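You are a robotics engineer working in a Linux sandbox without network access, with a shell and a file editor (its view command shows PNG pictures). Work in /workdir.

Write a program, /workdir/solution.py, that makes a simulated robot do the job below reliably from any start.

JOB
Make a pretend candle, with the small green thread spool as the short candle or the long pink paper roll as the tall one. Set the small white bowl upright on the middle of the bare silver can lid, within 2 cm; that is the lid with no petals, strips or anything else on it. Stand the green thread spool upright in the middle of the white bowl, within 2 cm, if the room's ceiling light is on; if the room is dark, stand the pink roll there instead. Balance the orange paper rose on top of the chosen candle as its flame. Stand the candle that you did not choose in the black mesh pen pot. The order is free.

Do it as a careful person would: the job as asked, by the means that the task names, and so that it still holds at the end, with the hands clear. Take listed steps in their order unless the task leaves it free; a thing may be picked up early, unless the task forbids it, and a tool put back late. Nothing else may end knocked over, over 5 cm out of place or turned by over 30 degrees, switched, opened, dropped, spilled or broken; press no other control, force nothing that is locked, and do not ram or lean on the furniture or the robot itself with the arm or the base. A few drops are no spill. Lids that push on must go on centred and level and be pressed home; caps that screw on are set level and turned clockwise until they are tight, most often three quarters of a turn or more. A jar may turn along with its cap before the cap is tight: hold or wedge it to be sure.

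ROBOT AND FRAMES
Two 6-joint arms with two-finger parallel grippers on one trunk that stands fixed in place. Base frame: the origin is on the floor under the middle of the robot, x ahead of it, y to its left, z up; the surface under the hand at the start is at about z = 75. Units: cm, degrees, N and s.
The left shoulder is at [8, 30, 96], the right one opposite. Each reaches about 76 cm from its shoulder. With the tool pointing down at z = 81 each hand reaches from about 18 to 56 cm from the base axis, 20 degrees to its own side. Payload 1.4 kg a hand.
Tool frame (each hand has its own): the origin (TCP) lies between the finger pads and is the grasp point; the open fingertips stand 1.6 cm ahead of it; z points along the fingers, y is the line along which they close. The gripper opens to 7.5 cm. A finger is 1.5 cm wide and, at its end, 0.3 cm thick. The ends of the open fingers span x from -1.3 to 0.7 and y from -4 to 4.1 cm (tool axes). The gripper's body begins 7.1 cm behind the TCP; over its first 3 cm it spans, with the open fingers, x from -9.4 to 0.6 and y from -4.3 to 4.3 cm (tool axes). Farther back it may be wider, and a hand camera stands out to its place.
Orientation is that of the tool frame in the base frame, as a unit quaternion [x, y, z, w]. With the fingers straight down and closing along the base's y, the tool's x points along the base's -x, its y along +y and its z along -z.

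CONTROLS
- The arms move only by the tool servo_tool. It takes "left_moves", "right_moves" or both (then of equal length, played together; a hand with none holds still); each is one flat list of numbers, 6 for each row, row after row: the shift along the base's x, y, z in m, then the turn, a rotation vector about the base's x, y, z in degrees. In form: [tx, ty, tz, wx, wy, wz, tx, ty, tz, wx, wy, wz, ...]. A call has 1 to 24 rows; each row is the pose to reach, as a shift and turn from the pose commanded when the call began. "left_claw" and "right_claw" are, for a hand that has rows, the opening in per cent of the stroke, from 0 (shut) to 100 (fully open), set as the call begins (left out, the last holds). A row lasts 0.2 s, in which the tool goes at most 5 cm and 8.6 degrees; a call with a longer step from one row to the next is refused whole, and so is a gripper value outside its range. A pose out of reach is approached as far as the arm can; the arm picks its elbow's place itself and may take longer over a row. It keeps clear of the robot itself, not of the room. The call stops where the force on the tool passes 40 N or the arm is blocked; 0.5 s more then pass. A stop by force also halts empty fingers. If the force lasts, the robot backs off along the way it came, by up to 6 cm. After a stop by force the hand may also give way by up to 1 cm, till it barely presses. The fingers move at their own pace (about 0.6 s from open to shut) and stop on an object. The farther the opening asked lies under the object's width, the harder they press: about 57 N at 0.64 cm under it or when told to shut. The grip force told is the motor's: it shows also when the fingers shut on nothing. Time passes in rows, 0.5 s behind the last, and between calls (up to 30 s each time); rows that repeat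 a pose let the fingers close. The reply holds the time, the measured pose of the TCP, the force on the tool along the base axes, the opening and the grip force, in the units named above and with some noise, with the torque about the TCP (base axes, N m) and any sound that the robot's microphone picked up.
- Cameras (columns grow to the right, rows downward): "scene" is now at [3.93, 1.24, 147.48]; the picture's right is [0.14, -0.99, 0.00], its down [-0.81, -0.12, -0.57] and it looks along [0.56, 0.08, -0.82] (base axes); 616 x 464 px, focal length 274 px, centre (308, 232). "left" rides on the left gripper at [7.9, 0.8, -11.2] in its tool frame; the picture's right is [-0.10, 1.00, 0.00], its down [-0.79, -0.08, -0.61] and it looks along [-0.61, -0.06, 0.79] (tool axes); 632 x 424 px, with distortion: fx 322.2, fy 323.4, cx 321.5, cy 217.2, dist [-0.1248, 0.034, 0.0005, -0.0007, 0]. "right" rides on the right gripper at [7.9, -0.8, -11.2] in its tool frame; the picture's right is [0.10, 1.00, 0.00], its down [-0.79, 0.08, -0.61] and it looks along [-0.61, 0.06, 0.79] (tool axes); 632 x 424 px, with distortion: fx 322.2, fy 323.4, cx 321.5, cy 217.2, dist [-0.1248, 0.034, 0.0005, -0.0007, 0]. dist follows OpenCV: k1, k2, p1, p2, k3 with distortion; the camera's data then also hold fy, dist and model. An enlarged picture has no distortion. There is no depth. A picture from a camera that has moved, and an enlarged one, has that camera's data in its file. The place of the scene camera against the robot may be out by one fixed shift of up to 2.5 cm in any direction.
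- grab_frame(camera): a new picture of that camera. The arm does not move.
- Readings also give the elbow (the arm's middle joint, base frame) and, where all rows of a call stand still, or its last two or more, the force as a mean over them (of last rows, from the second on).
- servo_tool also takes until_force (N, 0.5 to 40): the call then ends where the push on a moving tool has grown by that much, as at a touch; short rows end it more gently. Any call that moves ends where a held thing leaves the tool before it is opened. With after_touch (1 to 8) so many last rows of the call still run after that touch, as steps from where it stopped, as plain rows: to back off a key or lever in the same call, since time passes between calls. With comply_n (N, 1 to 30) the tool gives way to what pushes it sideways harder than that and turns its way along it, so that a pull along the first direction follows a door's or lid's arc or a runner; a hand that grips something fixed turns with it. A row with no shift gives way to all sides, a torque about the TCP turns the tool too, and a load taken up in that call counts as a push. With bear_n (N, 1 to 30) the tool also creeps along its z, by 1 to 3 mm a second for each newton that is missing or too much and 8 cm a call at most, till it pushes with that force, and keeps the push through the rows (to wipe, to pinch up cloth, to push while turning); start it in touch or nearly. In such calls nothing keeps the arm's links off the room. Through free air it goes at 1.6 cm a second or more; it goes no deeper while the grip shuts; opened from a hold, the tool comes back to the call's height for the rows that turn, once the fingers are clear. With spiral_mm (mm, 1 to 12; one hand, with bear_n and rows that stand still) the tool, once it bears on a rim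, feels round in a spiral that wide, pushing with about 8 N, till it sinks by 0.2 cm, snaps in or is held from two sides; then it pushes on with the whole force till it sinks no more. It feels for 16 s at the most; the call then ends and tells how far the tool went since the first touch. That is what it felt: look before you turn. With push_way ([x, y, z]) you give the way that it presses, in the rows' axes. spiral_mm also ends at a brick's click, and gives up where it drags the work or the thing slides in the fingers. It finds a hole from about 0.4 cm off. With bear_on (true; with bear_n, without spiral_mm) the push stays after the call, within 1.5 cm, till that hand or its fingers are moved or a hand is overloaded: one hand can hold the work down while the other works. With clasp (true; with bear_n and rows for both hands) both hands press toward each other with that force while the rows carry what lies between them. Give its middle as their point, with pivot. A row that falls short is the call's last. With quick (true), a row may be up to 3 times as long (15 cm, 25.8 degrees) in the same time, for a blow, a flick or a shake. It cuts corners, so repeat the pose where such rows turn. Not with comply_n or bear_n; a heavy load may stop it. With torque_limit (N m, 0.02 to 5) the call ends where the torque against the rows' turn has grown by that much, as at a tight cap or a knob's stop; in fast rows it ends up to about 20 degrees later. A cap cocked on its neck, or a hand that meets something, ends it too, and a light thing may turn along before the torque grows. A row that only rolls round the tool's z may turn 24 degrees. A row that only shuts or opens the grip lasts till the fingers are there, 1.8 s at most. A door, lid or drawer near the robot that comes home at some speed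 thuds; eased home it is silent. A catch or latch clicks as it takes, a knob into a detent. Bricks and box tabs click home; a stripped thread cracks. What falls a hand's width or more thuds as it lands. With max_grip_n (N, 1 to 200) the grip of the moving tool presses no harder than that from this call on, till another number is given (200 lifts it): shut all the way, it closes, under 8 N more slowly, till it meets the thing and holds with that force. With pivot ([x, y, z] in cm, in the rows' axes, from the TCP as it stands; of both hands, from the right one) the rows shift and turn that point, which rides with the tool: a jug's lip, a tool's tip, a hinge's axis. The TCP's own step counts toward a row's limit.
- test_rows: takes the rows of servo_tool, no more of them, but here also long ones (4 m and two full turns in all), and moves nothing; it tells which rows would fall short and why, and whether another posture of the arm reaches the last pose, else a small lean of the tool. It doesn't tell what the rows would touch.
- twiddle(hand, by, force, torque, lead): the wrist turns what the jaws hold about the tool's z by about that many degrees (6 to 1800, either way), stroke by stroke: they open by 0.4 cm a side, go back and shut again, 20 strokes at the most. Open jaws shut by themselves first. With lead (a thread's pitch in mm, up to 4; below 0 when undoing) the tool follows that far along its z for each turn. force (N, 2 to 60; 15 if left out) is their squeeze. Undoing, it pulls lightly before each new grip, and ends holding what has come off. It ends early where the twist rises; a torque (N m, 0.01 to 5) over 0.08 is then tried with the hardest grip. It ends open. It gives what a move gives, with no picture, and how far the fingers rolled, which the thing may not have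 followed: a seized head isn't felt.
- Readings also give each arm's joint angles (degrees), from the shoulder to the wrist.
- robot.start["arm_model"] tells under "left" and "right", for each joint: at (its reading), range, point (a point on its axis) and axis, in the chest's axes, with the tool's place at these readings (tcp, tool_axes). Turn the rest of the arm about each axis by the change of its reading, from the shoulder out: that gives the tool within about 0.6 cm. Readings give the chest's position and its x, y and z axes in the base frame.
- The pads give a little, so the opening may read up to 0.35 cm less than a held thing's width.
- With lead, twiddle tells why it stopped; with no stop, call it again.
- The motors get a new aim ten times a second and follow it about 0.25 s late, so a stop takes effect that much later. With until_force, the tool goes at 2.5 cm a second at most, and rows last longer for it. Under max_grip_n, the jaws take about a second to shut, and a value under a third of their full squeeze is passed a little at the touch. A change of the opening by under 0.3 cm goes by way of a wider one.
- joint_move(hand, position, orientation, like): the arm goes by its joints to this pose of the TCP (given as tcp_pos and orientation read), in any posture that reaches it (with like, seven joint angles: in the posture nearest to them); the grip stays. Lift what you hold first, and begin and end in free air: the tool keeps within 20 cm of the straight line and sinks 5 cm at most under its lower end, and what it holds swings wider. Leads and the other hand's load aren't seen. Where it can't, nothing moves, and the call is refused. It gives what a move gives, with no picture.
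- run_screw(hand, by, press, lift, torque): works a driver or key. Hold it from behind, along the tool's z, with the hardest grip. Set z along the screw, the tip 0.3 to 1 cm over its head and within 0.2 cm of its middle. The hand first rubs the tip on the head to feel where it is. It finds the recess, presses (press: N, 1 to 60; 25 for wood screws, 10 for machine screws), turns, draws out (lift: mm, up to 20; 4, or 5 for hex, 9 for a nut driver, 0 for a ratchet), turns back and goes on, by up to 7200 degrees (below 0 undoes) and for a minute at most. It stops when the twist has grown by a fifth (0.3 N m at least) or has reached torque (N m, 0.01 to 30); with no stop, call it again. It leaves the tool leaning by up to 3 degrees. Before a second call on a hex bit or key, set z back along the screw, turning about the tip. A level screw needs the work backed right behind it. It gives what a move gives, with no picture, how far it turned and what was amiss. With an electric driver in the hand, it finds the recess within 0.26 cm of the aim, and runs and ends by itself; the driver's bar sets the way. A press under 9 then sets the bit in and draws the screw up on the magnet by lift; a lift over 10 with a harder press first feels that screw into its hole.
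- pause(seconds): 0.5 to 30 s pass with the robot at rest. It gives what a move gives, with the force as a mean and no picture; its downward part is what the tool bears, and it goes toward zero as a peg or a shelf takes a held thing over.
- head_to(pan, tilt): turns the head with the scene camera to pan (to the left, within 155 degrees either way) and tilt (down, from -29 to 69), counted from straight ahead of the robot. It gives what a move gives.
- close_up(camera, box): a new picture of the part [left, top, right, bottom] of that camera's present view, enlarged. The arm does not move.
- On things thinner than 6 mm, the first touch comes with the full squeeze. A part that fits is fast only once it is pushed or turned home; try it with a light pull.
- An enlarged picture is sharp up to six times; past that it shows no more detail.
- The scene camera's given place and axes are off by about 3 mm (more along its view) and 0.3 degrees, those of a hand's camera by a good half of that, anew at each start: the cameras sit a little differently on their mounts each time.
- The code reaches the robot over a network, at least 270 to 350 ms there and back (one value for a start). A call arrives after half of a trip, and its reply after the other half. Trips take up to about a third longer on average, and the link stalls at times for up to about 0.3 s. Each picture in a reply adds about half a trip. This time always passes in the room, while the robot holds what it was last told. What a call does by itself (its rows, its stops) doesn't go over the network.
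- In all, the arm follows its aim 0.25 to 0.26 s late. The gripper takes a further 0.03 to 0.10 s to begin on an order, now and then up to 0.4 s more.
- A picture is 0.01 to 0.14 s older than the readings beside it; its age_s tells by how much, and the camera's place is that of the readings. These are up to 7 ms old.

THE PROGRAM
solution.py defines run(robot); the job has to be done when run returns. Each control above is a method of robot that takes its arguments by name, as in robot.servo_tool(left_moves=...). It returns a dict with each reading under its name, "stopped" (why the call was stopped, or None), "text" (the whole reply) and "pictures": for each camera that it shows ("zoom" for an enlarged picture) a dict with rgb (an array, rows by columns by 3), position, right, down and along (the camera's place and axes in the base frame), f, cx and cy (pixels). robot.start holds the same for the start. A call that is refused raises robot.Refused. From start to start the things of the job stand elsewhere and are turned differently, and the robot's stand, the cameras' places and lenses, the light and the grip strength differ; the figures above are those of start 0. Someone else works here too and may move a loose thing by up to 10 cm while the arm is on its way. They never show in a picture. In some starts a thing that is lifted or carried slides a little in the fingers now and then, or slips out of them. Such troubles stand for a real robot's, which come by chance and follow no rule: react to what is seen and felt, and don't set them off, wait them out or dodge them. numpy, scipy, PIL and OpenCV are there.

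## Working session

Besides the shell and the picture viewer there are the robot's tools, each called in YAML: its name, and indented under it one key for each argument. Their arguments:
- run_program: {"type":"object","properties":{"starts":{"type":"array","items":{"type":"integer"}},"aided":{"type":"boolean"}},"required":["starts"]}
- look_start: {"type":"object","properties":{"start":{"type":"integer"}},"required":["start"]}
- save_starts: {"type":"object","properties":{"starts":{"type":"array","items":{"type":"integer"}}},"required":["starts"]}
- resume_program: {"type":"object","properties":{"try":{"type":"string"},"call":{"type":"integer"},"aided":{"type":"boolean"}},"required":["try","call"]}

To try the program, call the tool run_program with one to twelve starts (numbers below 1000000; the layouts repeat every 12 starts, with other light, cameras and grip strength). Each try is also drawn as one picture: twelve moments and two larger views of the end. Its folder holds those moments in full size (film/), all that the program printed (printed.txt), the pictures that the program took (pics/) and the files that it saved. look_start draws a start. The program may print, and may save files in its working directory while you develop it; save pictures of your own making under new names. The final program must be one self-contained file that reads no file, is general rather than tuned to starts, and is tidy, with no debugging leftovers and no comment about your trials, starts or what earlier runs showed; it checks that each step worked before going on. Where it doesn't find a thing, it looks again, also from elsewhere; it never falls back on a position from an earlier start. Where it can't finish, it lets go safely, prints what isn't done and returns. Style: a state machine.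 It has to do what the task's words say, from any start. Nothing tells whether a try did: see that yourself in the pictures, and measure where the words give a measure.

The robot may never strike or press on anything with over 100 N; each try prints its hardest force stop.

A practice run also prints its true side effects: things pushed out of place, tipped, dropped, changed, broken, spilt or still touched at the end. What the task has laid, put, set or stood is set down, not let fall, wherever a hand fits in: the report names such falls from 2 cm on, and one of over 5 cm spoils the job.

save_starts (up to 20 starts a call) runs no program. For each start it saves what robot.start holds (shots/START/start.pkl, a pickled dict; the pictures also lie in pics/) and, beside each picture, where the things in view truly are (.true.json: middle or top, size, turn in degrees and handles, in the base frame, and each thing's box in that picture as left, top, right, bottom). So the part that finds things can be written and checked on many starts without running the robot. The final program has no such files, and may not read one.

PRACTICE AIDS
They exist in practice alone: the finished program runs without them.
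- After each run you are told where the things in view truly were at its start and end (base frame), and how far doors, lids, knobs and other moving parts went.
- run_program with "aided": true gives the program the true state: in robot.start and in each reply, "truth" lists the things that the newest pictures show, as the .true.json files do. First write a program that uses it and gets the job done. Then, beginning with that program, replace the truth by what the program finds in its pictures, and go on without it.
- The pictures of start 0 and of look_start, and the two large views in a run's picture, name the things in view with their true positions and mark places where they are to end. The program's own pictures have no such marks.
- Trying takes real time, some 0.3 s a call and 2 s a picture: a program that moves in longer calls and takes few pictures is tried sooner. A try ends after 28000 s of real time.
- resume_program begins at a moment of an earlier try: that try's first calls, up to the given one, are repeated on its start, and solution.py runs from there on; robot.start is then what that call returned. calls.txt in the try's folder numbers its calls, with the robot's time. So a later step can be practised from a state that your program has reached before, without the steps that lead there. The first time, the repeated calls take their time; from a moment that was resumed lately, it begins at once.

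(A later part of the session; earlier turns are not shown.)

run_program:
  starts: [12002,11006,13007,16008,17009,18010,19011,12012]
  aided: true

```text
start 12002: the program ran to its end; ended at 783 s after 474 calls; force stops 0; side effects: none; picture: runs/015_start12002/film.png
truly, at the start (base frame, cm): bowl middle [54.5, 8.5, 76.9], turned 9.0 degrees; bare can lid middle [49.1, -4.3, 75.1], turned 26.0 degrees; thread spool middle [44.6, 15.0, 77.1], turned -62.0 degrees; bead bowl top [54.5, 8.5, 75.7], turned 9.0 degrees; paper rose middle [48.5, -19.8, 76.2], turned -83.0 degrees; paper roll middle [32.2, -6.0, 76.1], turned 80.0 degrees; pen pot middle [45.2, -37.1, 79.9], turned 23.0 degrees; water bowl middle [44.0, 51.0, 77.8], turned -90.0 degrees; hot glue stick middle [68.1, 33.8, 88.4], slid to 0.0 (shut 0.0, open 4.4); paper sheet middle [72.0, -32.0, 75.1]; glue gun middle [77.1, 35.4, 83.8], turned 10.0 degrees; sponge middle [62.5, 55.0, 76.6]; battery pack middle [75.0, 35.0, 76.1], turned 10.0 degrees; paper sheet middle [73.3, -14.9, 75.0]; can lid with two petals middle [81.0, -21.9, 79.1], turned -90.0 degrees; paper scrap middle [77.4, 10.0, 79.0]
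truly, at the end (base frame, cm): bowl middle [49.4, -4.7, 77.0], turned -42.0 degrees; bare can lid middle [49.1, -4.3, 75.1], turned 26.0 degrees; thread spool middle [49.5, -5.0, 78.0], turned -146.0 degrees; bead bowl top [49.4, -4.7, 75.9], turned -42.0 degrees; paper rose middle [49.4, -5.1, 81.3], turned 43.0 degrees; paper roll middle [45.1, -27.0, 85.6], turned 34.0 degrees; pen pot middle [45.3, -27.4, 79.9], turned 24.0 degrees; water bowl middle [44.0, 51.0, 77.8], turned -90.0 degrees
truly, parts that move: hot glue stick slides from 0 (shut) to 44 (open) mm: 0 at the start, 0 to 0 on the way, 0 at the end; glue gun switch slides from 0 (shut) to 12 (open) mm: 0 at the start, 0 to 0 on the way, 0 at the end
FAULT rose@edge
The room is lit, so the spool is the candle.
Moving the bowl to the lid with the left hand.
Moving the spool to the bowl with the left hand.
Moving the rose to the spool with the right hand.
Trouble while in SET_DOWN: injected drop
Trouble while in RECOVER: the right arm was stopped: stopped in row 1 (right hand): the held thing left the tool; the commanded pose is now the measured one
Taking a closer look at the rose.
Moving the rose to a free spot with the right hand.
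Trouble while in CARRY: there is no way to set the rose down
Taking a closer look at the rose.
Moving the rose to a free spot with the right hand.
Moving the spool to a free spot with the left hand.
Moving the bowl to the lid with the left hand.
Moving the spool to the bowl with the left hand.
Moving the rose to the spool with the right hand.
Moving the roll to the pot with the right hand.
The candle is made and the spare one stands in the pen pot.

start 11006: the program ran to its end; ended at 1880 s after 1078 calls; force stops 0; side effects: thread spool tipped; thread spool on the floor; bead bowl was dropped, not set down; picture: runs/015_start11006/film.png
truly, at the start (base frame, cm): bowl middle [54.5, 8.5, 76.9], turned 9.0 degrees; bare can lid middle [49.1, -4.3, 75.1], turned 26.0 degrees; thread spool middle [44.6, 15.0, 77.1], turned -62.0 degrees; bead bowl top [54.5, 8.5, 75.7], turned 9.0 degrees; paper rose middle [48.5, -19.8, 76.2], turned -83.0 degrees; paper roll middle [32.2, -6.0, 76.1], turned 80.0 degrees; pen pot middle [45.2, -37.1, 79.9], turned 23.0 degrees; water bowl middle [44.0, 51.0, 77.8], turned -90.0 degrees; hot glue stick middle [68.1, 33.8, 88.4], slid to 0.0 (shut 0.0, open 4.4); glue gun switch middle [72.0, 34.5, 90.7], slid to 0.0 (shut 0.0, open 1.2); paper sheet middle [72.0, -32.0, 75.1]; glue gun middle [77.1, 35.4, 83.8], turned 10.0 degrees; sponge middle [62.5, 55.0, 76.6]; battery pack middle [75.0, 35.0, 76.1], turned 10.0 degrees; paper sheet middle [73.3, -14.9, 75.0]; can lid with two petals middle [81.0, -21.9, 79.1], turned -90.0 degrees
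truly, at the end (base frame, cm): bowl middle [0.5, 74.0, 1.9], turned 106.0 degrees; bare can lid middle [49.1, -4.3, 75.1], turned 26.0 degrees; thread spool middle [12.6, 94.2, 1.4], turned 111.0 degrees; paper rose middle [48.5, -19.8, 76.2], turned -83.0 degrees; paper roll middle [32.2, -6.0, 76.1], turned 80.0 degrees; pen pot middle [45.2, -37.1, 79.9], turned 23.0 degrees; hot glue stick middle [68.1, 33.8, 88.4], slid to 0.0 (shut 0.0, open 4.4); water bowl middle [44.0, 51.0, 77.8], turned -90.0 degrees; glue gun middle [77.1, 35.4, 83.8], turned 10.0 degrees; sponge middle [62.5, 55.0, 76.6]; battery pack middle [75.0, 35.0, 76.1], turned 10.0 degrees
truly, parts that move: hot glue stick slides from 0 (shut) to 44 (open) mm: 0 at the start, 0 to 0 on the way, 0 at the end; glue gun switch slides from 0 (shut) to 12 (open) mm: 0 at the start, 0 to 0 on the way, 0 at the end; glue gun trigger slides from 0 (shut) to 10 (open) mm: -0 at the start, -0 to -0 on the way, -0 at the end
eft hand did not get to its place
Taking a closer look at the bowl.
Looking again for: bowl, spool
Trouble while in SEARCH: the left hand did not get to its place
Taking a closer look at the bowl.
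Looking again for: spool
Trouble while in SEARCH: the left hand did not get to its place
Taking a closer look at the bowl.
Looking again for: bowl, spool
Trouble while in SEARCH: the left hand did not get to its place
Taking a closer look at the bowl.
Looking again for: bowl, spool
Trouble while in SEARCH: the left hand did not get to its place
Taking a closer look at the bowl.
Looking again for: bowl, spool
Trouble while in SEARCH: the left hand did not get to its place
Taking a closer look at the bowl.
Looking again for: bowl, spool
Trouble while in SEARCH: the left hand did not get to its place
Taking a closer look at the bowl.
Looking again for: bowl, spool
Trouble while in SEARCH: the left hand did not get to its place
Taking a closer look at the bowl.
Looking again for: bowl, spool
Trouble while in SEARCH: the left hand did not get to its place
Taking a closer look at the bowl.
Looking again for: bowl, spool
Trouble while in SEARCH: the left hand did not get to its place
Taking a closer look at the bowl.
Looking again for: spool
Trouble while in SEARCH: the left hand did not get to its place
Taking a closer look at the bowl.
Looking again for: bowl, spool
Trouble while in SEARCH: the left hand did not get to its place
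Taking a closer look at the bowl.
Looking again for: bowl, spool
Trouble while in SEARCH: the left hand did not get to its place
Taking a closer look at the bowl.
Looking again for: bowl, spool
Trouble while in SEARCH: the left hand did not get to its place
Taking a closer look at the bowl.
Looking again for: spool
Trouble while in SEARCH: the left hand did not get to its place
Taking a closer look at the bowl.
Looking again for: bowl, spool
Trouble while in SEARCH: the left hand did not get to its place
Taking a closer look at the bowl.
Looking again for: spool
Trouble while in SEARCH: the left hand did not get to its place
Taking a closer look at the bowl.
Looking again for: spool
Trouble while in SEARCH: the left hand did not get to its place
Taking a closer look at the bowl.
Looking again for: spool
Trouble while in SEARCH: the left hand did not get to its place
Not done: the bowl is not on or in the lid.
Not done: the spool is not on or in the bowl.
Not done: the rose is not on or in the spool.
Not done: the roll is not on or in the pot.

start 13007: the program ran to its end; ended at 356 s after 218 calls; force stops 0; side effects: none; picture: runs/015_start13007/film.png
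truly, at the start (base frame, cm): bowl middle [42.9, 37.6, 76.9], turned 33.0 degrees; bare can lid middle [37.4, 9.7, 75.1], turned -72.0 degrees; thread spool middle [43.5, 21.6, 77.1], turned -53.0 degrees; bead bowl top [42.9, 37.6, 75.7], turned 33.0 degrees; paper rose middle [43.8, -3.6, 76.2], turned 165.0 degrees; paper roll middle [27.0, -7.0, 76.1], turned -87.0 degrees; pen pot middle [38.0, -18.4, 79.9], turned 75.0 degrees; glue gun switch middle [62.0, 44.5, 90.7], slid to 0.0 (shut 0.0, open 1.2); paper sheet middle [62.0, -22.0, 75.1]; glue gun middle [67.1, 45.4, 83.8], turned 10.0 degrees; paper scrap middle [67.4, 20.0, 79.0]; wiping cloth middle [69.9, 25.3, 75.1]; water bowl middle [34.0, 61.0, 77.8], turned -90.0 degrees; paper scrap middle [69.2, 17.5, 79.0]; tassel stand middle [72.2, 16.7, 83.8], turned -90.0 degrees; ruler middle [73.5, -20.4, 79.1], turned -121.0 degrees
truly, at the end (base frame, cm): bowl middle [38.0, 9.7, 77.0], turned -13.0 degrees; bare can lid middle [37.4, 9.7, 75.1], turned -72.0 degrees; thread spool middle [38.3, 9.5, 78.0], turned -63.0 degrees; bead bowl top [38.0, 9.7, 75.9], turned -13.0 degrees; paper rose middle [38.3, 9.6, 81.3], turned 164.0 degrees; paper roll middle [37.4, -17.9, 85.6], turned -93.0 degrees; pen pot middle [38.0, -18.4, 79.9], turned 75.0 degrees; water bowl middle [34.0, 61.0, 77.8], turned -90.0 degrees; hot glue stick middle [58.1, 43.8, 88.4], slid to 0.0 (shut 0.0, open 4.4); glue gun middle [67.1, 45.4, 83.8], turned 10.0 degrees; sponge middle [52.5, 65.0, 76.6]
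truly, parts that move: glue gun switch slides from 0 (shut) to 12 (open) mm: 0 at the start, 0 to 0 on the way, 0 at the end; hot glue stick slides from 0 (shut) to 44 (open) mm: 0 at the start, 0 to 0 on the way, 0 at the end; glue gun trigger slides from 0 (shut) to 10 (open) mm: -0 at the start, -0 to -0 on the way, -0 at the end
FAULT roll@air
The room is lit, so the spool is the candle.
Moving the bowl to the lid with the left hand.
Moving the spool to the bowl with the left hand.
Moving the rose to the spool with the left hand.
Moving the roll to the pot with the right hand.
Trouble while in CARRY: injected drop
Taking a closer look at the roll.
Moving the roll to the pot with the right hand.
The candle is made and the spare one stands in the pen pot.

start 16008: the program ran to its end; ended at 480 s after 269 calls; force stops 0; side effects: orange rose tipped; picture: runs/015_start16008/film.png
truly, at the start (base frame, cm): bowl middle [44.2, 21.2, 76.9], turned -67.0 degrees; bare can lid middle [49.7, 6.2, 75.1], turned 176.0 degrees; thread spool middle [37.5, 8.9, 77.1], turned 36.0 degrees; bead bowl top [44.2, 21.2, 75.7], turned -67.0 degrees; paper rose middle [55.6, -3.0, 76.2], turned -34.0 degrees; paper roll middle [41.4, -7.6, 76.1], turned 39.0 degrees; pen pot middle [50.8, -26.4, 79.9], turned -47.0 degrees; water bowl middle [44.0, 56.0, 77.8], turned -90.0 degrees; paper sheet middle [72.0, -27.0, 75.1]; glue gun middle [77.1, 40.4, 83.8], turned 10.0 degrees; battery pack middle [75.0, 40.0, 76.1], turned 10.0 degrees; sponge middle [62.5, 60.0, 76.6]; paper sheet middle [73.3, -9.9, 75.0]; paper scrap middle [77.4, 15.0, 79.0]; wiping cloth middle [79.9, 20.3, 75.1]; paper scrap middle [79.2, 12.5, 79.0]
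truly, at the end (base frame, cm): bowl middle [50.0, 6.1, 77.0], turned -80.0 degrees; bare can lid middle [49.7, 6.2, 75.1], turned 176.0 degrees; thread spool middle [52.1, 16.1, 77.1], turned 166.0 degrees; bead bowl top [50.0, 6.1, 75.9], turned -80.0 degrees; paper rose middle [49.4, 7.0, 78.2], turned 2.0 degrees; paper roll middle [51.1, -26.4, 85.6], turned 111.0 degrees; pen pot middle [50.8, -26.4, 79.9], turned -47.0 degrees; water bowl middle [44.0, 56.0, 77.8], turned -90.0 degrees; hot glue stick middle [68.1, 38.8, 88.4], slid to 0.0 (shut 0.0, open 4.4)
truly, parts that move: hot glue stick slides from 0 (shut) to 44 (open) mm: 0 at the start, 0 to 0 on the way, 0 at the end; glue gun switch slides from 0 (shut) to 12 (open) mm: 0 at the start, 0 to 0 on the way, 0 at the end; glue gun trigger slides from 0 (shut) to 10 (open) mm: -0 at the start, -0 to -0 on the way, -0 at the end
FAULT roll@bowl
The room is lit, so the spool is the candle.
Moving the bowl to the lid with the left hand.
Moving the spool to the bowl with the left hand.
Moving the rose to the spool with the left hand.
Moving the roll to the pot with the left hand.
Trouble while in CARRY: injected drop
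Taking a closer look at the rose.
Taking a closer look at the roll.
Moving the spool to a free spot with the left hand.
Moving the roll to the pot with the right hand.
Not done: the spool is not on or in the bowl.
Not done: the rose is not on or in the spool.
Not done: the roll is not on or in the pot.

start 17009: the program ran to its end; ended at 848 s after 441 calls; force stops 0; side effects: none; picture: runs/015_start17009/film.png
truly, at the start (base frame, cm): bowl middle [39.5, 27.9, 76.9], turned -24.0 degrees; bare can lid middle [48.3, 7.7, 75.1], turned 164.0 degrees; thread spool middle [27.4, 22.7, 77.1], turned 7.0 degrees; bead bowl top [39.5, 27.9, 75.7], turned -24.0 degrees; paper rose middle [50.8, -7.8, 76.2], turned 101.0 degrees; paper roll middle [35.8, -16.5, 76.1], turned 99.0 degrees; pen pot middle [45.4, -21.9, 79.9], turned 62.0 degrees; water bowl middle [39.0, 56.0, 77.8], turned -90.0 degrees; paper sheet middle [67.0, -27.0, 75.1]; glue gun middle [72.1, 40.4, 83.8], turned 10.0 degrees; battery pack middle [70.0, 40.0, 76.1], turned 10.0 degrees; sponge middle [57.5, 60.0, 76.6]; paper scrap middle [72.4, 15.0, 79.0]; paper sheet middle [68.3, -9.9, 75.0]; wiping cloth middle [74.9, 20.3, 75.1]; can lid with two petals middle [76.0, -16.9, 79.1], turned -90.0 degrees
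truly, at the end (base frame, cm): bowl middle [40.8, 35.2, 76.9], turned -25.0 degrees; bare can lid middle [48.3, 7.7, 75.1], turned 164.0 degrees; thread spool middle [27.4, 22.7, 77.1], turned 7.0 degrees; bead bowl top [40.8, 35.2, 75.7], turned -25.0 degrees; paper rose middle [50.8, -7.8, 76.2], turned 101.0 degrees; paper roll middle [35.8, -16.5, 76.1], turned 99.0 degrees; pen pot middle [45.4, -21.9, 79.9], turned 62.0 degrees; water bowl middle [39.0, 56.0, 77.8], turned -90.0 degrees; hot glue stick middle [63.1, 38.8, 88.4], slid to 0.0 (shut 0.0, open 4.4); glue gun switch middle [67.0, 39.5, 90.7], slid to 0.0 (shut 0.0, open 1.2); sponge middle [57.5, 60.0, 76.6]
truly, parts that move: hot glue stick slides from 0 (shut) to 44 (open) mm: 0 at the start, 0 to 0 on the way, 0 at the end; glue gun switch slides from 0 (shut) to 12 (open) mm: 0 at the start, 0 to 0 on the way, 0 at the end; stapler arm turns from 0 (shut) to 9 (open) degrees: -0 at the start, -0 to -0 on the way, -0 at the end
AULT spool@far
The room is lit, so the spool is the candle.
Moving the bowl to the lid with the left hand.
Trouble while in AIM: the lid is not where it was
Trouble while in AIM: the lid is not where it was
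Trouble while in AIM: the lid is not where it was
Moving the bowl to the lid with the left hand.
Trouble while in APPROACH: the bowl is not where it was
Taking a closer look at the bowl.
Moving the bowl to the lid with the left hand.
Trouble while in APPROACH: the bowl is not where it was
Taking a closer look at the bowl.
Moving the bowl to the lid with the left hand.
Trouble while in APPROACH: the bowl is not where it was
Taking a closer look at the bowl.
Moving the bowl to the lid with the left hand.
Trouble while in APPROACH: the bowl is not where it was
Taking a closer look at the bowl.
Moving the bowl to the lid with the left hand.
Trouble while in APPROACH: the bowl is not where it was
Taking a closer look at the bowl.
Moving the bowl to the lid with the left hand.
Trouble while in APPROACH: the bowl is not where it was
Taking a closer look at the bowl.
Moving the bowl to the lid with the left hand.
Trouble while in APPROACH: the bowl is not where it was
Taking a closer look at the bowl.
Moving the roll to the pot with the right hand.
Trouble while in APPROACH: the roll is not where it was
Taking a closer look at the roll.
Moving the roll to the pot with the right hand.
Trouble while in APPROACH: the roll is not where it was
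Taking a closer look at the roll.
Moving the roll to the pot with the right hand.
Trouble while in APPROACH: the roll is not where it was
Taking a closer look at the roll.
Moving the roll to the pot with the right hand.
Trouble while in APPROACH: the roll is not where it was
Taking a closer look at the roll.
Moving the roll to the pot with the right hand.
Trouble while in APPROACH: the roll is not where it was
Taking a closer look at the roll.
Moving the roll to the pot with the right hand.
Trouble while in APPROACH: the roll is not where it was
Taking a closer look at the roll.
Moving the roll to the pot with the right hand.
Trouble while in APPROACH: the roll is not where it was
Taking a closer look at the roll.
Moving the roll to the pot with the right hand.
Trouble while in APPROACH: the roll is not where it was
Taking a closer look at the roll.
Not done: the bowl is not on or in the lid.
Not done: the spool is not on or in the bowl.
Not done: the rose is not on or in the spool.
Not done: the roll is not on or in the pot.

start 18010: the program ran to its end; ended at 363 s after 214 calls; force stops 0; side effects: none; picture: runs/015_start18010/film.png
truly, at the start (base frame, cm): bowl middle [36.3, 23.5, 76.9], turned -96.0 degrees; bare can lid middle [45.6, 6.7, 75.1], turned -64.0 degrees; thread spool middle [28.7, 6.5, 77.1], turned 50.0 degrees; bead bowl top [36.3, 23.5, 75.7], turned -96.0 degrees; paper rose middle [48.3, -12.3, 76.2], turned 180.0 degrees; paper roll middle [32.9, -11.4, 76.1], turned -8.0 degrees; pen pot middle [39.9, -27.2, 79.9], turned -170.0 degrees; water bowl middle [39.0, 56.0, 77.8], turned -90.0 degrees; paper sheet middle [67.0, -27.0, 75.1]; glue gun middle [72.1, 40.4, 83.8], turned 10.0 degrees; battery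 pack middle [70.0, 40.0, 76.1], turned 10.0 degrees; sponge middle [57.5, 60.0, 76.6]; paper scrap middle [72.4, 15.0, 79.0]; paper sheet middle [68.3, -9.9, 75.0]; wiping cloth middle [74.9, 20.3, 75.1]; can lid with two petals middle [76.0, -16.9, 79.1], turned -90.0 degrees
truly, at the end (base frame, cm): bowl middle [46.2, 5.8, 77.0], turned -78.0 degrees; bare can lid middle [45.6, 6.6, 75.1], turned -65.0 degrees; thread spool middle [46.3, 5.9, 78.0], turned 33.0 degrees; bead bowl top [46.2, 5.8, 75.9], turned -78.0 degrees; paper rose middle [46.1, 5.8, 81.3], turned -180.0 degrees; paper roll middle [40.7, -27.8, 85.6], turned 103.0 degrees; pen pot middle [39.9, -27.2, 79.9], turned -170.0 degrees; water bowl middle [39.0, 56.0, 77.8], turned -90.0 degrees; hot glue stick middle [63.1, 38.8, 88.4], slid to 0.0 (shut 0.0, open 4.4); sponge middle [57.5, 60.0, 76.6]
truly, parts that move: hot glue stick slides from 0 (shut) to 44 (open) mm: 0 at the start, 0 to 0 on the way, 0 at the end; glue gun switch slides from 0 (shut) to 12 (open) mm: 0 at the start, 0 to 0 on the way, 0 at the end
FAULT bowl@off
The room is lit, so the spool is the candle.
Moving the bowl to the lid with the left hand.
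Trouble while in APPROACH: the bowl is not where it was
Taking a closer look at the bowl.
Moving the bowl to the lid with the left hand.
Trouble while in SET_DOWN: injected drop
Moving the spool to the bowl with the right hand.
Moving the rose to the spool with the right hand.
Moving the roll to the pot with the right hand.
The candle is made and the spare one stands in the pen pot.

start 19011: the program ran to its end; ended at 454 s after 265 calls; force stops 0; side effects: none; picture: runs/015_start19011/film.png
truly, at the start (base frame, cm): bowl middle [43.0, 25.5, 76.9], turned -94.0 degrees; bare can lid middle [43.6, 12.1, 75.1], turned -13.0 degrees; thread spool middle [33.9, 25.5, 77.1], turned 137.0 degrees; bead bowl top [43.0, 25.5, 75.7], turned -94.0 degrees; paper rose middle [47.1, -10.2, 76.2], turned 17.0 degrees; paper roll middle [35.0, -6.0, 76.1], turned -90.0 degrees; pen pot middle [50.7, -22.6, 79.9], turned 107.0 degrees; water bowl middle [39.0, 56.0, 77.8], turned -90.0 degrees; paper sheet middle [67.0, -27.0, 75.1]; glue gun middle [72.1, 40.4, 83.8], turned 10.0 degrees; battery pack middle [70.0, 40.0, 76.1], turned 10.0 degrees; sponge middle [57.5, 60.0, 76.6]; paper scrap middle [72.4, 15.0, 79.0]; paper sheet middle [68.3, -9.9, 75.0]; wiping cloth middle [74.9, 20.3, 75.1]; can lid with two petals middle [76.0, -16.9, 79.1], turned -90.0 degrees
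truly, at the end (base frame, cm): bowl middle [43.9, 12.2, 77.0], turned -89.0 degrees; bare can lid middle [43.6, 12.1, 75.1], turned -13.0 degrees; thread spool middle [43.9, 12.1, 78.0], turned 129.0 degrees; bead bowl top [43.9, 12.2, 75.9], turned -89.0 degrees; paper rose middle [44.0, 12.2, 81.3], turned -102.0 degrees; paper roll middle [50.9, -22.6, 85.6], turned 171.0 degrees; pen pot middle [50.7, -22.6, 79.9], turned 107.0 degrees; water bowl middle [39.0, 56.0, 77.8], turned -90.0 degrees; hot glue stick middle [63.1, 38.8, 88.4], slid to 0.0 (shut 0.0, open 4.4); sponge middle [57.5, 60.0, 76.6]
truly, parts that move: hot glue stick slides from 0 (shut) to 44 (open) mm: 0 at the start, 0 to 0 on the way, 0 at the end; glue gun switch slides from 0 (shut) to 12 (open) mm: 0 at the start, 0 to 0 on the way, 0 at the end; glue gun trigger slides from 0 (shut) to 10 (open) mm: -0 at the start, -0 to -0 on the way, -0 at the end; glue nozzle turns from 0 (shut) to 180 (open) degrees: 180 at the start, 180 to 180 on the way, 180 at the end
FAULT rose@high
The room is lit, so the spool is the candle.
Moving the bowl to the lid with the left hand.
Moving the spool to the bowl with the left hand.
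Moving the rose to the spool with the left hand.
Trouble while in CARRY: injected drop
Taking a closer look at the rose.
Moving the rose to the spool with the left hand.
Trouble while in GRASP: the left arm was stopped: stopped in row 2 (left hand): the held thing left the tool; the commanded pose is now the measured one
Taking a closer look at the rose.
Moving the rose to the spool with the right hand.
Moving the roll to the pot with the left hand.
The candle is made and the spare one stands in the pen pot.

start 12012: the program ran to its end; ended at 365 s after 202 calls; force stops 0; side effects: orange rose tipped; picture: runs/015_start12012/film.png
truly, at the start (base frame, cm): bowl middle [44.2, 21.2, 76.9], turned -67.0 degrees; bare can lid middle [49.7, 6.2, 75.1], turned 176.0 degrees; thread spool middle [37.5, 8.9, 77.1], turned 36.0 degrees; bead bowl top [44.2, 21.2, 75.7], turned -67.0 degrees; paper rose middle [55.6, -3.0, 76.2], turned -34.0 degrees; paper roll middle [41.4, -7.6, 76.1], turned 39.0 degrees; pen pot middle [50.8, -26.4, 79.9], turned -47.0 degrees; water bowl middle [44.0, 56.0, 77.8], turned -90.0 degrees; paper sheet middle [72.0, -27.0, 75.1]; glue gun middle [77.1, 40.4, 83.8], turned 10.0 degrees; battery pack middle [75.0, 40.0, 76.1], turned 10.0 degrees; sponge middle [62.5, 60.0, 76.6]; paper sheet middle [73.3, -9.9, 75.0]; paper scrap middle [77.4, 15.0, 79.0]; wiping cloth middle [79.9, 20.3, 75.1]; can lid with two petals middle [81.0, -16.9, 79.1], turned -90.0 degrees
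truly, at the end (base frame, cm): bowl middle [50.1, 5.9, 77.0], turned -53.0 degrees; bare can lid middle [49.7, 6.2, 75.1], turned 176.0 degrees; thread spool middle [49.7, 4.9, 78.0], turned 20.0 degrees; bead bowl top [50.1, 5.9, 75.9], turned -53.0 degrees; paper rose middle [49.8, 7.6, 78.4], turned 0.0 degrees; paper roll middle [50.4, -26.5, 85.6], turned 56.0 degrees; pen pot middle [50.8, -26.4, 79.9], turned -47.0 degrees; water bowl middle [44.0, 56.0, 77.8], turned -90.0 degrees
truly, parts that move: hot glue stick slides from 0 (shut) to 44 (open) mm: 0 at the start, 0 to 0 on the way, 0 at the end; glue gun switch slides from 0 (shut) to 12 (open) mm: 0 at the start, 0 to 0 on the way, 0 at the end
FAULT rose@edge
The room is lit, so the spool is the candle.
Moving the bowl to the lid with the left hand.
Moving the spool to the bowl with the right hand.
Moving the rose to the spool with the right hand.
Trouble while in SET_DOWN: injected drop
Taking a closer look at the rose.
Moving the roll to the pot with the right hand.
Taking a closer look at the rose.
Not done: the rose is not on or in the spool.
```

```bash
cd /workdir; ls; wc -l src/*; ls runs | tail -20; grep -v '^    #' runs/015_start17009/dev.txt | head -120
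```

```text
dev
pics
runs
shots
solution.py
src
src_v1
start0
  301 src/a_geometry.py
  430 src/b_vision.py
  166 src/c_arms.py
  241 src/d_planner.py
  454 src/e_job.py
 1592 total
013_start19
013_start20
013_start21
013_start22
013_start23
013_start25
014_start10000
014_start11001
014_start12002
014_start13003
014_start14004
014_start15005
015_start11006
015_start12002
015_start12012
015_start13007
015_start16008
015_start17009
015_start18010
015_start19011
SURVEY #0 t=0
  world 0 missing [] pot[0.85 1.15 0.  ]t0/0 bowl[ 1.18  1.13 -0.05]t0/0 lid[ 1.06  1.17 -0.  ]t0/0 rose[0.91 1.11 0.  ]t0/0 spool[1.19 1.14 0.05]t0/0 roll[1.07 1.17 0.  ]t90/0
INSPECT #6 t=8.8
DECIDE #6 t=8.8
  plan bowl lid left [49.36  8.87 77.  ] [0. 0. 1.] pick [39.1  24.71 78.1 ] [ 0.25  0.18 -0.95]
APPROACH #6 t=8.8
  look 2 err [ 2.72 -5.47 -0.79] [3.6 0.6 5. ] {'bowl': 1.0, 'lid': 0.15, 'rose': 0.64}
  confirm True bowl[ 0.78 -5.56 -0.05]t0/0 
  look 3 err [ 1.99 -5.33 -0.69] [ 2.9 -1.3  4.2] {'bowl': 0.58, 'rose': 1.0}
  confirm True bowl[ 0.81 -5.56 -0.05]t0/0 
GRASP #15 t=31.8
  look 5 err [ 1.88 -5.12 -0.76] [ 3.  -1.1  4. ] {'lid': 0.15, 'rose': 0.94, 'bowl': 0.04}
  load [0.35 3.46 2.86] [-0.19  0.32 -0.93] bowl[ 1.23 -5.34 -0.59]t3/4 1.0
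CARRY #21 t=39.5
AIM #23 t=45.4
  look 6 err [ 1.73 -5.07 -0.65] [ 2.9 -1.   0.5] {'lid': 0.0, 'roll': 0.73, 'bowl': 1.0}
  load [0.37 3.48 2.88] [-0.19  0.31 -0.93] bowl[ 1.23 -4.88 -0.52]t1/3 1.0
  confirm False lid[ 1.06  1.17 -0.  ]t0/0 
  TROUBLE aim the lid is not where it was
RECOVER #24 t=45.4
  look 7 err [ 1.76 -5.07 -0.66] [ 2.9 -1.   0.5] {'lid': 0.0, 'roll': 0.74, 'bowl': 1.0}
  world 8 missing [] pot[0.85 1.15 0.  ]t0/0 lid[ 1.1   1.22 -0.  ]t0/0 rose[0.87 1.13 0.  ]t0/0 spool[1.19 1.15 0.05]t0/0 roll[1.06 1.18 0.  ]t90/0
CARRY #28 t=47.9
AIM #29 t=55.3
  look 10 err [ 2.41 -4.31 -1.02] [ 5.7 -1.1  5.6] {'lid': 0.06, 'rose': 0.57, 'bowl': 1.0}
  load [0.33 3.47 2.91] [-0.18  0.32 -0.93] bowl[ 1.61 -4.06 -0.69]t3/5 1.0
  confirm False lid[ 1.1   1.22 -0.  ]t0/0 
  TROUBLE aim the lid is not where it was
RECOVER #30 t=55.3
  look 11 err [ 2.41 -4.3  -1.02] [ 5.7 -1.1  5.6] {'lid': 0.06, 'rose': 0.56, 'bowl': 1.0}
  world 12 missing [] pot[0.85 1.15 0.  ]t0/0 lid[0.95 1.05 0.  ]t0/0 rose[0.87 1.17 0.  ]t0/0 spool[1.19 1.15 0.05]t0/0 roll[1.07 1.16 0.  ]t90/0
CARRY #34 t=57.7
AIM #36 t=65.8
  look 14 err [ 1.77 -5.07 -0.65] [ 3.  -1.   0.6] {'lid': 0.0, 'roll': 0.76, 'bowl': 1.0}
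  load [0.32 3.47 2.95] [-0.18  0.32 -0.93] bowl[ 1.26 -4.88 -0.61]t2/5 1.0
  confirm False lid[0.95 1.05 0.  ]t0/0 
  TROUBLE aim the lid is not where it was
RECOVER #37 t=65.8
  look 15 err [ 1.79 -5.07 -0.66] [ 3.  -1.   0.6] {'lid': 0.0, 'roll': 0.74, 'bowl': 1.0}
  world 16 missing [] pot[0.85 1.15 0.  ]t0/0 lid[1.08 1.25 0.  ]t0/0 rose[0.83 1.09 0.  ]t0/0 spool[1.19 1.15 0.05]t0/0 roll[1.07 1.18 0.  ]t90/0
CARRY #41 t=68.2
AIM #43 t=77.9
  look 18 err [ 1.81 -5.08 -0.73] [ 2.8 -1.3  3.7] {'lid': 0.21, 'rose': 0.77, 'bowl': 1.0}
  load [0.32 3.49 2.94] [-0.18  0.32 -0.93] bowl[ 1.22 -5.09 -0.65]t1/3 1.0
  look 19 err [ 1.95 -5.32 -0.72] [ 3.1 -1.1  4. ] {'lid': 0.11, 'rose': 0.94, 'bowl': 1.0}
  load [0.35 3.52 2.92] [-0.18  0.32 -0.93] bowl[ 1.3 -5.4 -0.7]t1/2 1.0
SET_DOWN #48 t=84.0
  touch False [ 0.04  0.04 -0.09]
RELEASE #56 t=92.6
  look 20 err [ 1.44 -5.66 -0.18] [ 4.7 -2.3  4.6] {'rose': 1.0, 'bowl': 0.88}
  confirm True bowl[ 1.26 -5.15 -0.05]t0/0 
SURVEY #59 t=96.5
  world 21 missing [] pot[0.85 1.15 0.  ]t0/0 lid[ 1.08  1.18 -0.  ]t0/0 rose[1.01 1.1  0.  ]t0/0 spool[1.19 1.15 0.05]t0/0 roll[1.06 1.17 0.  ]t90/0 bowl[ 1.22  1.14 -0.05]t0/0
INSPECT #66 t=103.7
DECIDE #66 t=103.7
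  plan bowl lid left [49.38  8.88 77.  ] [0. 0. 1.] pick [42.82 31.81 78.1 ] [ 0.13  0.28 -0.95]
APPROACH #66 t=103.7
  look 24 err [ 1.44 -5.66 -0.18] [ 4.7 -2.3  4.6] {'lid': 0.0, 'bowl': 0.0}
  confirm False bowl[ 1.22  1.14 -0.05]t0/0 
  TROUBLE approach the bowl is not where it was
RECOVER #71 t=115.8
SURVEY #72 t=119.6
  world 25 missing [] pot[0.85 1.15 0.  ]t0/0 lid[ 1.08  1.18 -0.  ]t0/0 rose[1.   1.11 0.  ]t0/0 spool[1.19 1.15 0.05]t0/0 roll[1.06 1.17 0.  ]t90/0 bowl[ 1.22  1.14 -0.05]t0/0
INSPECT #79 t=125.3
  look 29 err [ 1.23 -5.58 -0.15] [ 3.7 -2.3  3.2] {'lid': 0.11, 'rose': 0.85}
  triangulate 30 ('bowl[ 1.22  1.14 -0.05]t0/0', array([42.02, 36.34, 76.85]), array([-0., -0.,  1.])) {'name': 'bowl', 'centre': [40.8, 35.2, 76.9], 'size': [10.0, 9.8, 3.7], 'yaw': -25.0, 'tilt': 0, 'foot_top_z': [75.0, 78.7]}
DECIDE #88 t=146.3
  plan bowl lid left [49.38  8.88 77.  ] [0. 0. 1.] pick [42.82 31.81 78.1 ] [ 0.13  0.28 -0.95]
APPROACH #88 t=146.3
  look 32 err [ 1.44 -5.66 -0.18] [ 4.7 -2.3  4.6] {'lid': 0.0, 'bowl': 0.0}
  confirm False bowl[ 1.22  1.14 -0.05]t0/0 
  TROUBLE approach the bowl is not where it was
RECOVER #92 t=153.4
SURVEY #93 t=157.2
  world 33 missing [] pot[0.85 1.15 0.  ]t0/0 lid[ 1.09  1.18 -0.  ]t0/0 rose[0.98 1.09 0.  ]t0/0 spool[1.19 1.15 0.05]t0/0 roll[1.06 1.18 0.  ]t90/0 bowl[ 1.22  1.14 -0.05]t0/0
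INSPECT #100 t=162.9
  look 37 err [ 1.21 -5.57 -0.15] [ 3.7 -2.3  3.2] {'lid': 0.09, 'rose': 0.89}
  triangulate 38 ('bowl[ 1.22  1.14 -0.05]t0/0', array([42.02, 36.34, 76.85]), array([-0., -0.,  1.])) {'name': 'bowl', 'centre': [40.8, 35.2, 76.9], 'size': [10.0, 9.8, 3.7], 'yaw': -25.0, 'tilt': 0, 'foot_top_z': [75.0, 78.7]}
DECIDE #109 t=185.1
  plan bowl lid left [49.39  8.88 77.  ] [0. 0. 1.] pick [42.82 31.81 78.1 ] [ 0.13  0.28 -0.95]
APPROACH #109 t=185.1
  look 40 err [ 1.44 -5.66 -0.18] [ 4.7 -2.3  4.6] {'lid': 0.0, 'bowl': 0.0}
  confirm False bowl[ 1.22  1.14 -0.05]t0/0 
  TROUBLE approach the bowl is not where it was
RECOVER #114 t=193.4
SURVEY #115 t=197.2
  world 41 missing [] pot[0.85 1.15 0.  ]t0/0 lid[ 1.08  1.18 -0.  ]t0/0 rose[1.01 1.1  0.  ]t0/0 spool[1.19 1.15 0.05]t0/0 roll[1.06 1.17 0.  ]t90/0 bowl[ 1.22  1.14 -0.05]t0/0
INSPECT #122 t=202.9
  look 45 err [ 1.21 -5.57 -0.15] [ 3.7 -2.3  3.1] {'lid': 0.16, 'rose': 0.87}
  triangulate 46 ('bowl[ 1.22  1.14 -0.05]t0/0', array([42.02, 36.34, 76.85]), array([-0., -0.,  1.])) {'name': 'bowl', 'centre': [40.8, 35.2, 76.9], 'size': [10.0, 9.8, 3.7], 'yaw': -25.0, 'tilt': 0, 'foot_top_z': [75.0, 78.7]}
DECIDE #131 t=223.7
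  plan bowl lid left [49.38  8.88 77.  ] [0. 0. 1.] pick [42.82 31.81 78.1 ] [ 0.13  0.28 -0.95]
APPROACH #131 t=223.7
  look 48 err [ 1.44 -5.66 -0.18] [ 4.7 -2.3  4.6] {'lid': 0.0, 'bowl': 0.0}
  confirm False bowl[ 1.22  1.14 -0.05]t0/0 
  TROUBLE approach the bowl is not where it was
RECOVER #136 t=231.9
SURVEY #137 t=235.8
  world 49 missing [] pot[0.85 1.15 0.  ]t0/0 lid[ 1.08  1.18 -0.  ]t0/0 rose[0.97 1.1  0.  ]t0/0 spool[1.19 1.15 0.05]t0/0 roll[1.06 1.17 0.  ]t90/0 bowl[ 1.22  1.14 -0.05]t0/0
INSPECT #144 t=241.5
  look 53 err [ 1.22 -5.58 -0.15] [ 3.8 -2.3  3.2] {'lid': 0.16, 'rose': 0.91}
  triangulate 54 ('bowl[ 1.22  1.14 -0.05]t0/0', array([42.02, 36.34, 76.85]), array([-0., -0.,  1.])) {'name': 'bowl', 'centre': [40.8, 35.2, 76.9], 'size': [10.0, 9.8, 3.7], 'yaw': -25.0, 'tilt': 0, 'foot_top_z': [75.0, 78.7]}
DECIDE #153 t=263.2
  plan bowl lid left [49.38  8.88 77.  ] [0. 0. 1.] pick [42.82 31.81 78.1 ] [ 0.13  0.28 -0.95]
APPROACH #153 t=263.2
  look 56 err [ 1.44 -5.66 -0.18] [ 4.7 -2.3  4.6] {'lid': 0.0, 'bowl': 0.0}
  confirm False bowl[ 1.22  1.14 -0.05]t0/0 
  TROUBLE approach the bowl is not where it was
RECOVER #157 t=270.6
SURVEY #158 t=274.3
  world 57 missing [] pot[0.85 1.15 0.  ]t0/0 lid[ 1.08  1.18 -0.  ]t0/0 rose[1.  1.1 0. ]t0/0 spool[1.19 1.15 0.05]t0/0 roll[1.06 1.17 0.  ]t90/0 bowl[ 1.22  1.15 -0.05]t0/0
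INSPECT #165 t=280.0
  look 61 err [ 1.23 -5.58 -0.15] [ 3.8 -2.3  3.2] {'lid': 0.11, 'rose': 0.85}
  triangulate 62 ('bowl[ 1.22  1.14 -0.05]t0/0', array([42.02, 36.34, 76.85]), array([-0., -0.,  1.])) {'name': 'bowl', 'centre': [40.8, 35.2, 76.9], 'size': [10.0, 9.8, 3.7], 'yaw': -25.0, 'tilt': 0, 'foot_top_z': [75.0, 78.7]}
DECIDE #174 t=301.0
  plan bowl lid left [49.38  8.88 77.  ] [0. 0. 1.] pick [42.82 31.81 78.1 ] [ 0.13  0.28 -0.95]
APPROACH #174 t=301.0
  look 64 err [ 1.44 -5.66 -0.18] [ 4.7 -2.3  4.6] {'lid': 0.0, 'bowl': 0.0}
  confirm False bowl[ 1.22  1.14 -0.05]t0/0 
  TROUBLE approach the bowl is not where it was
```

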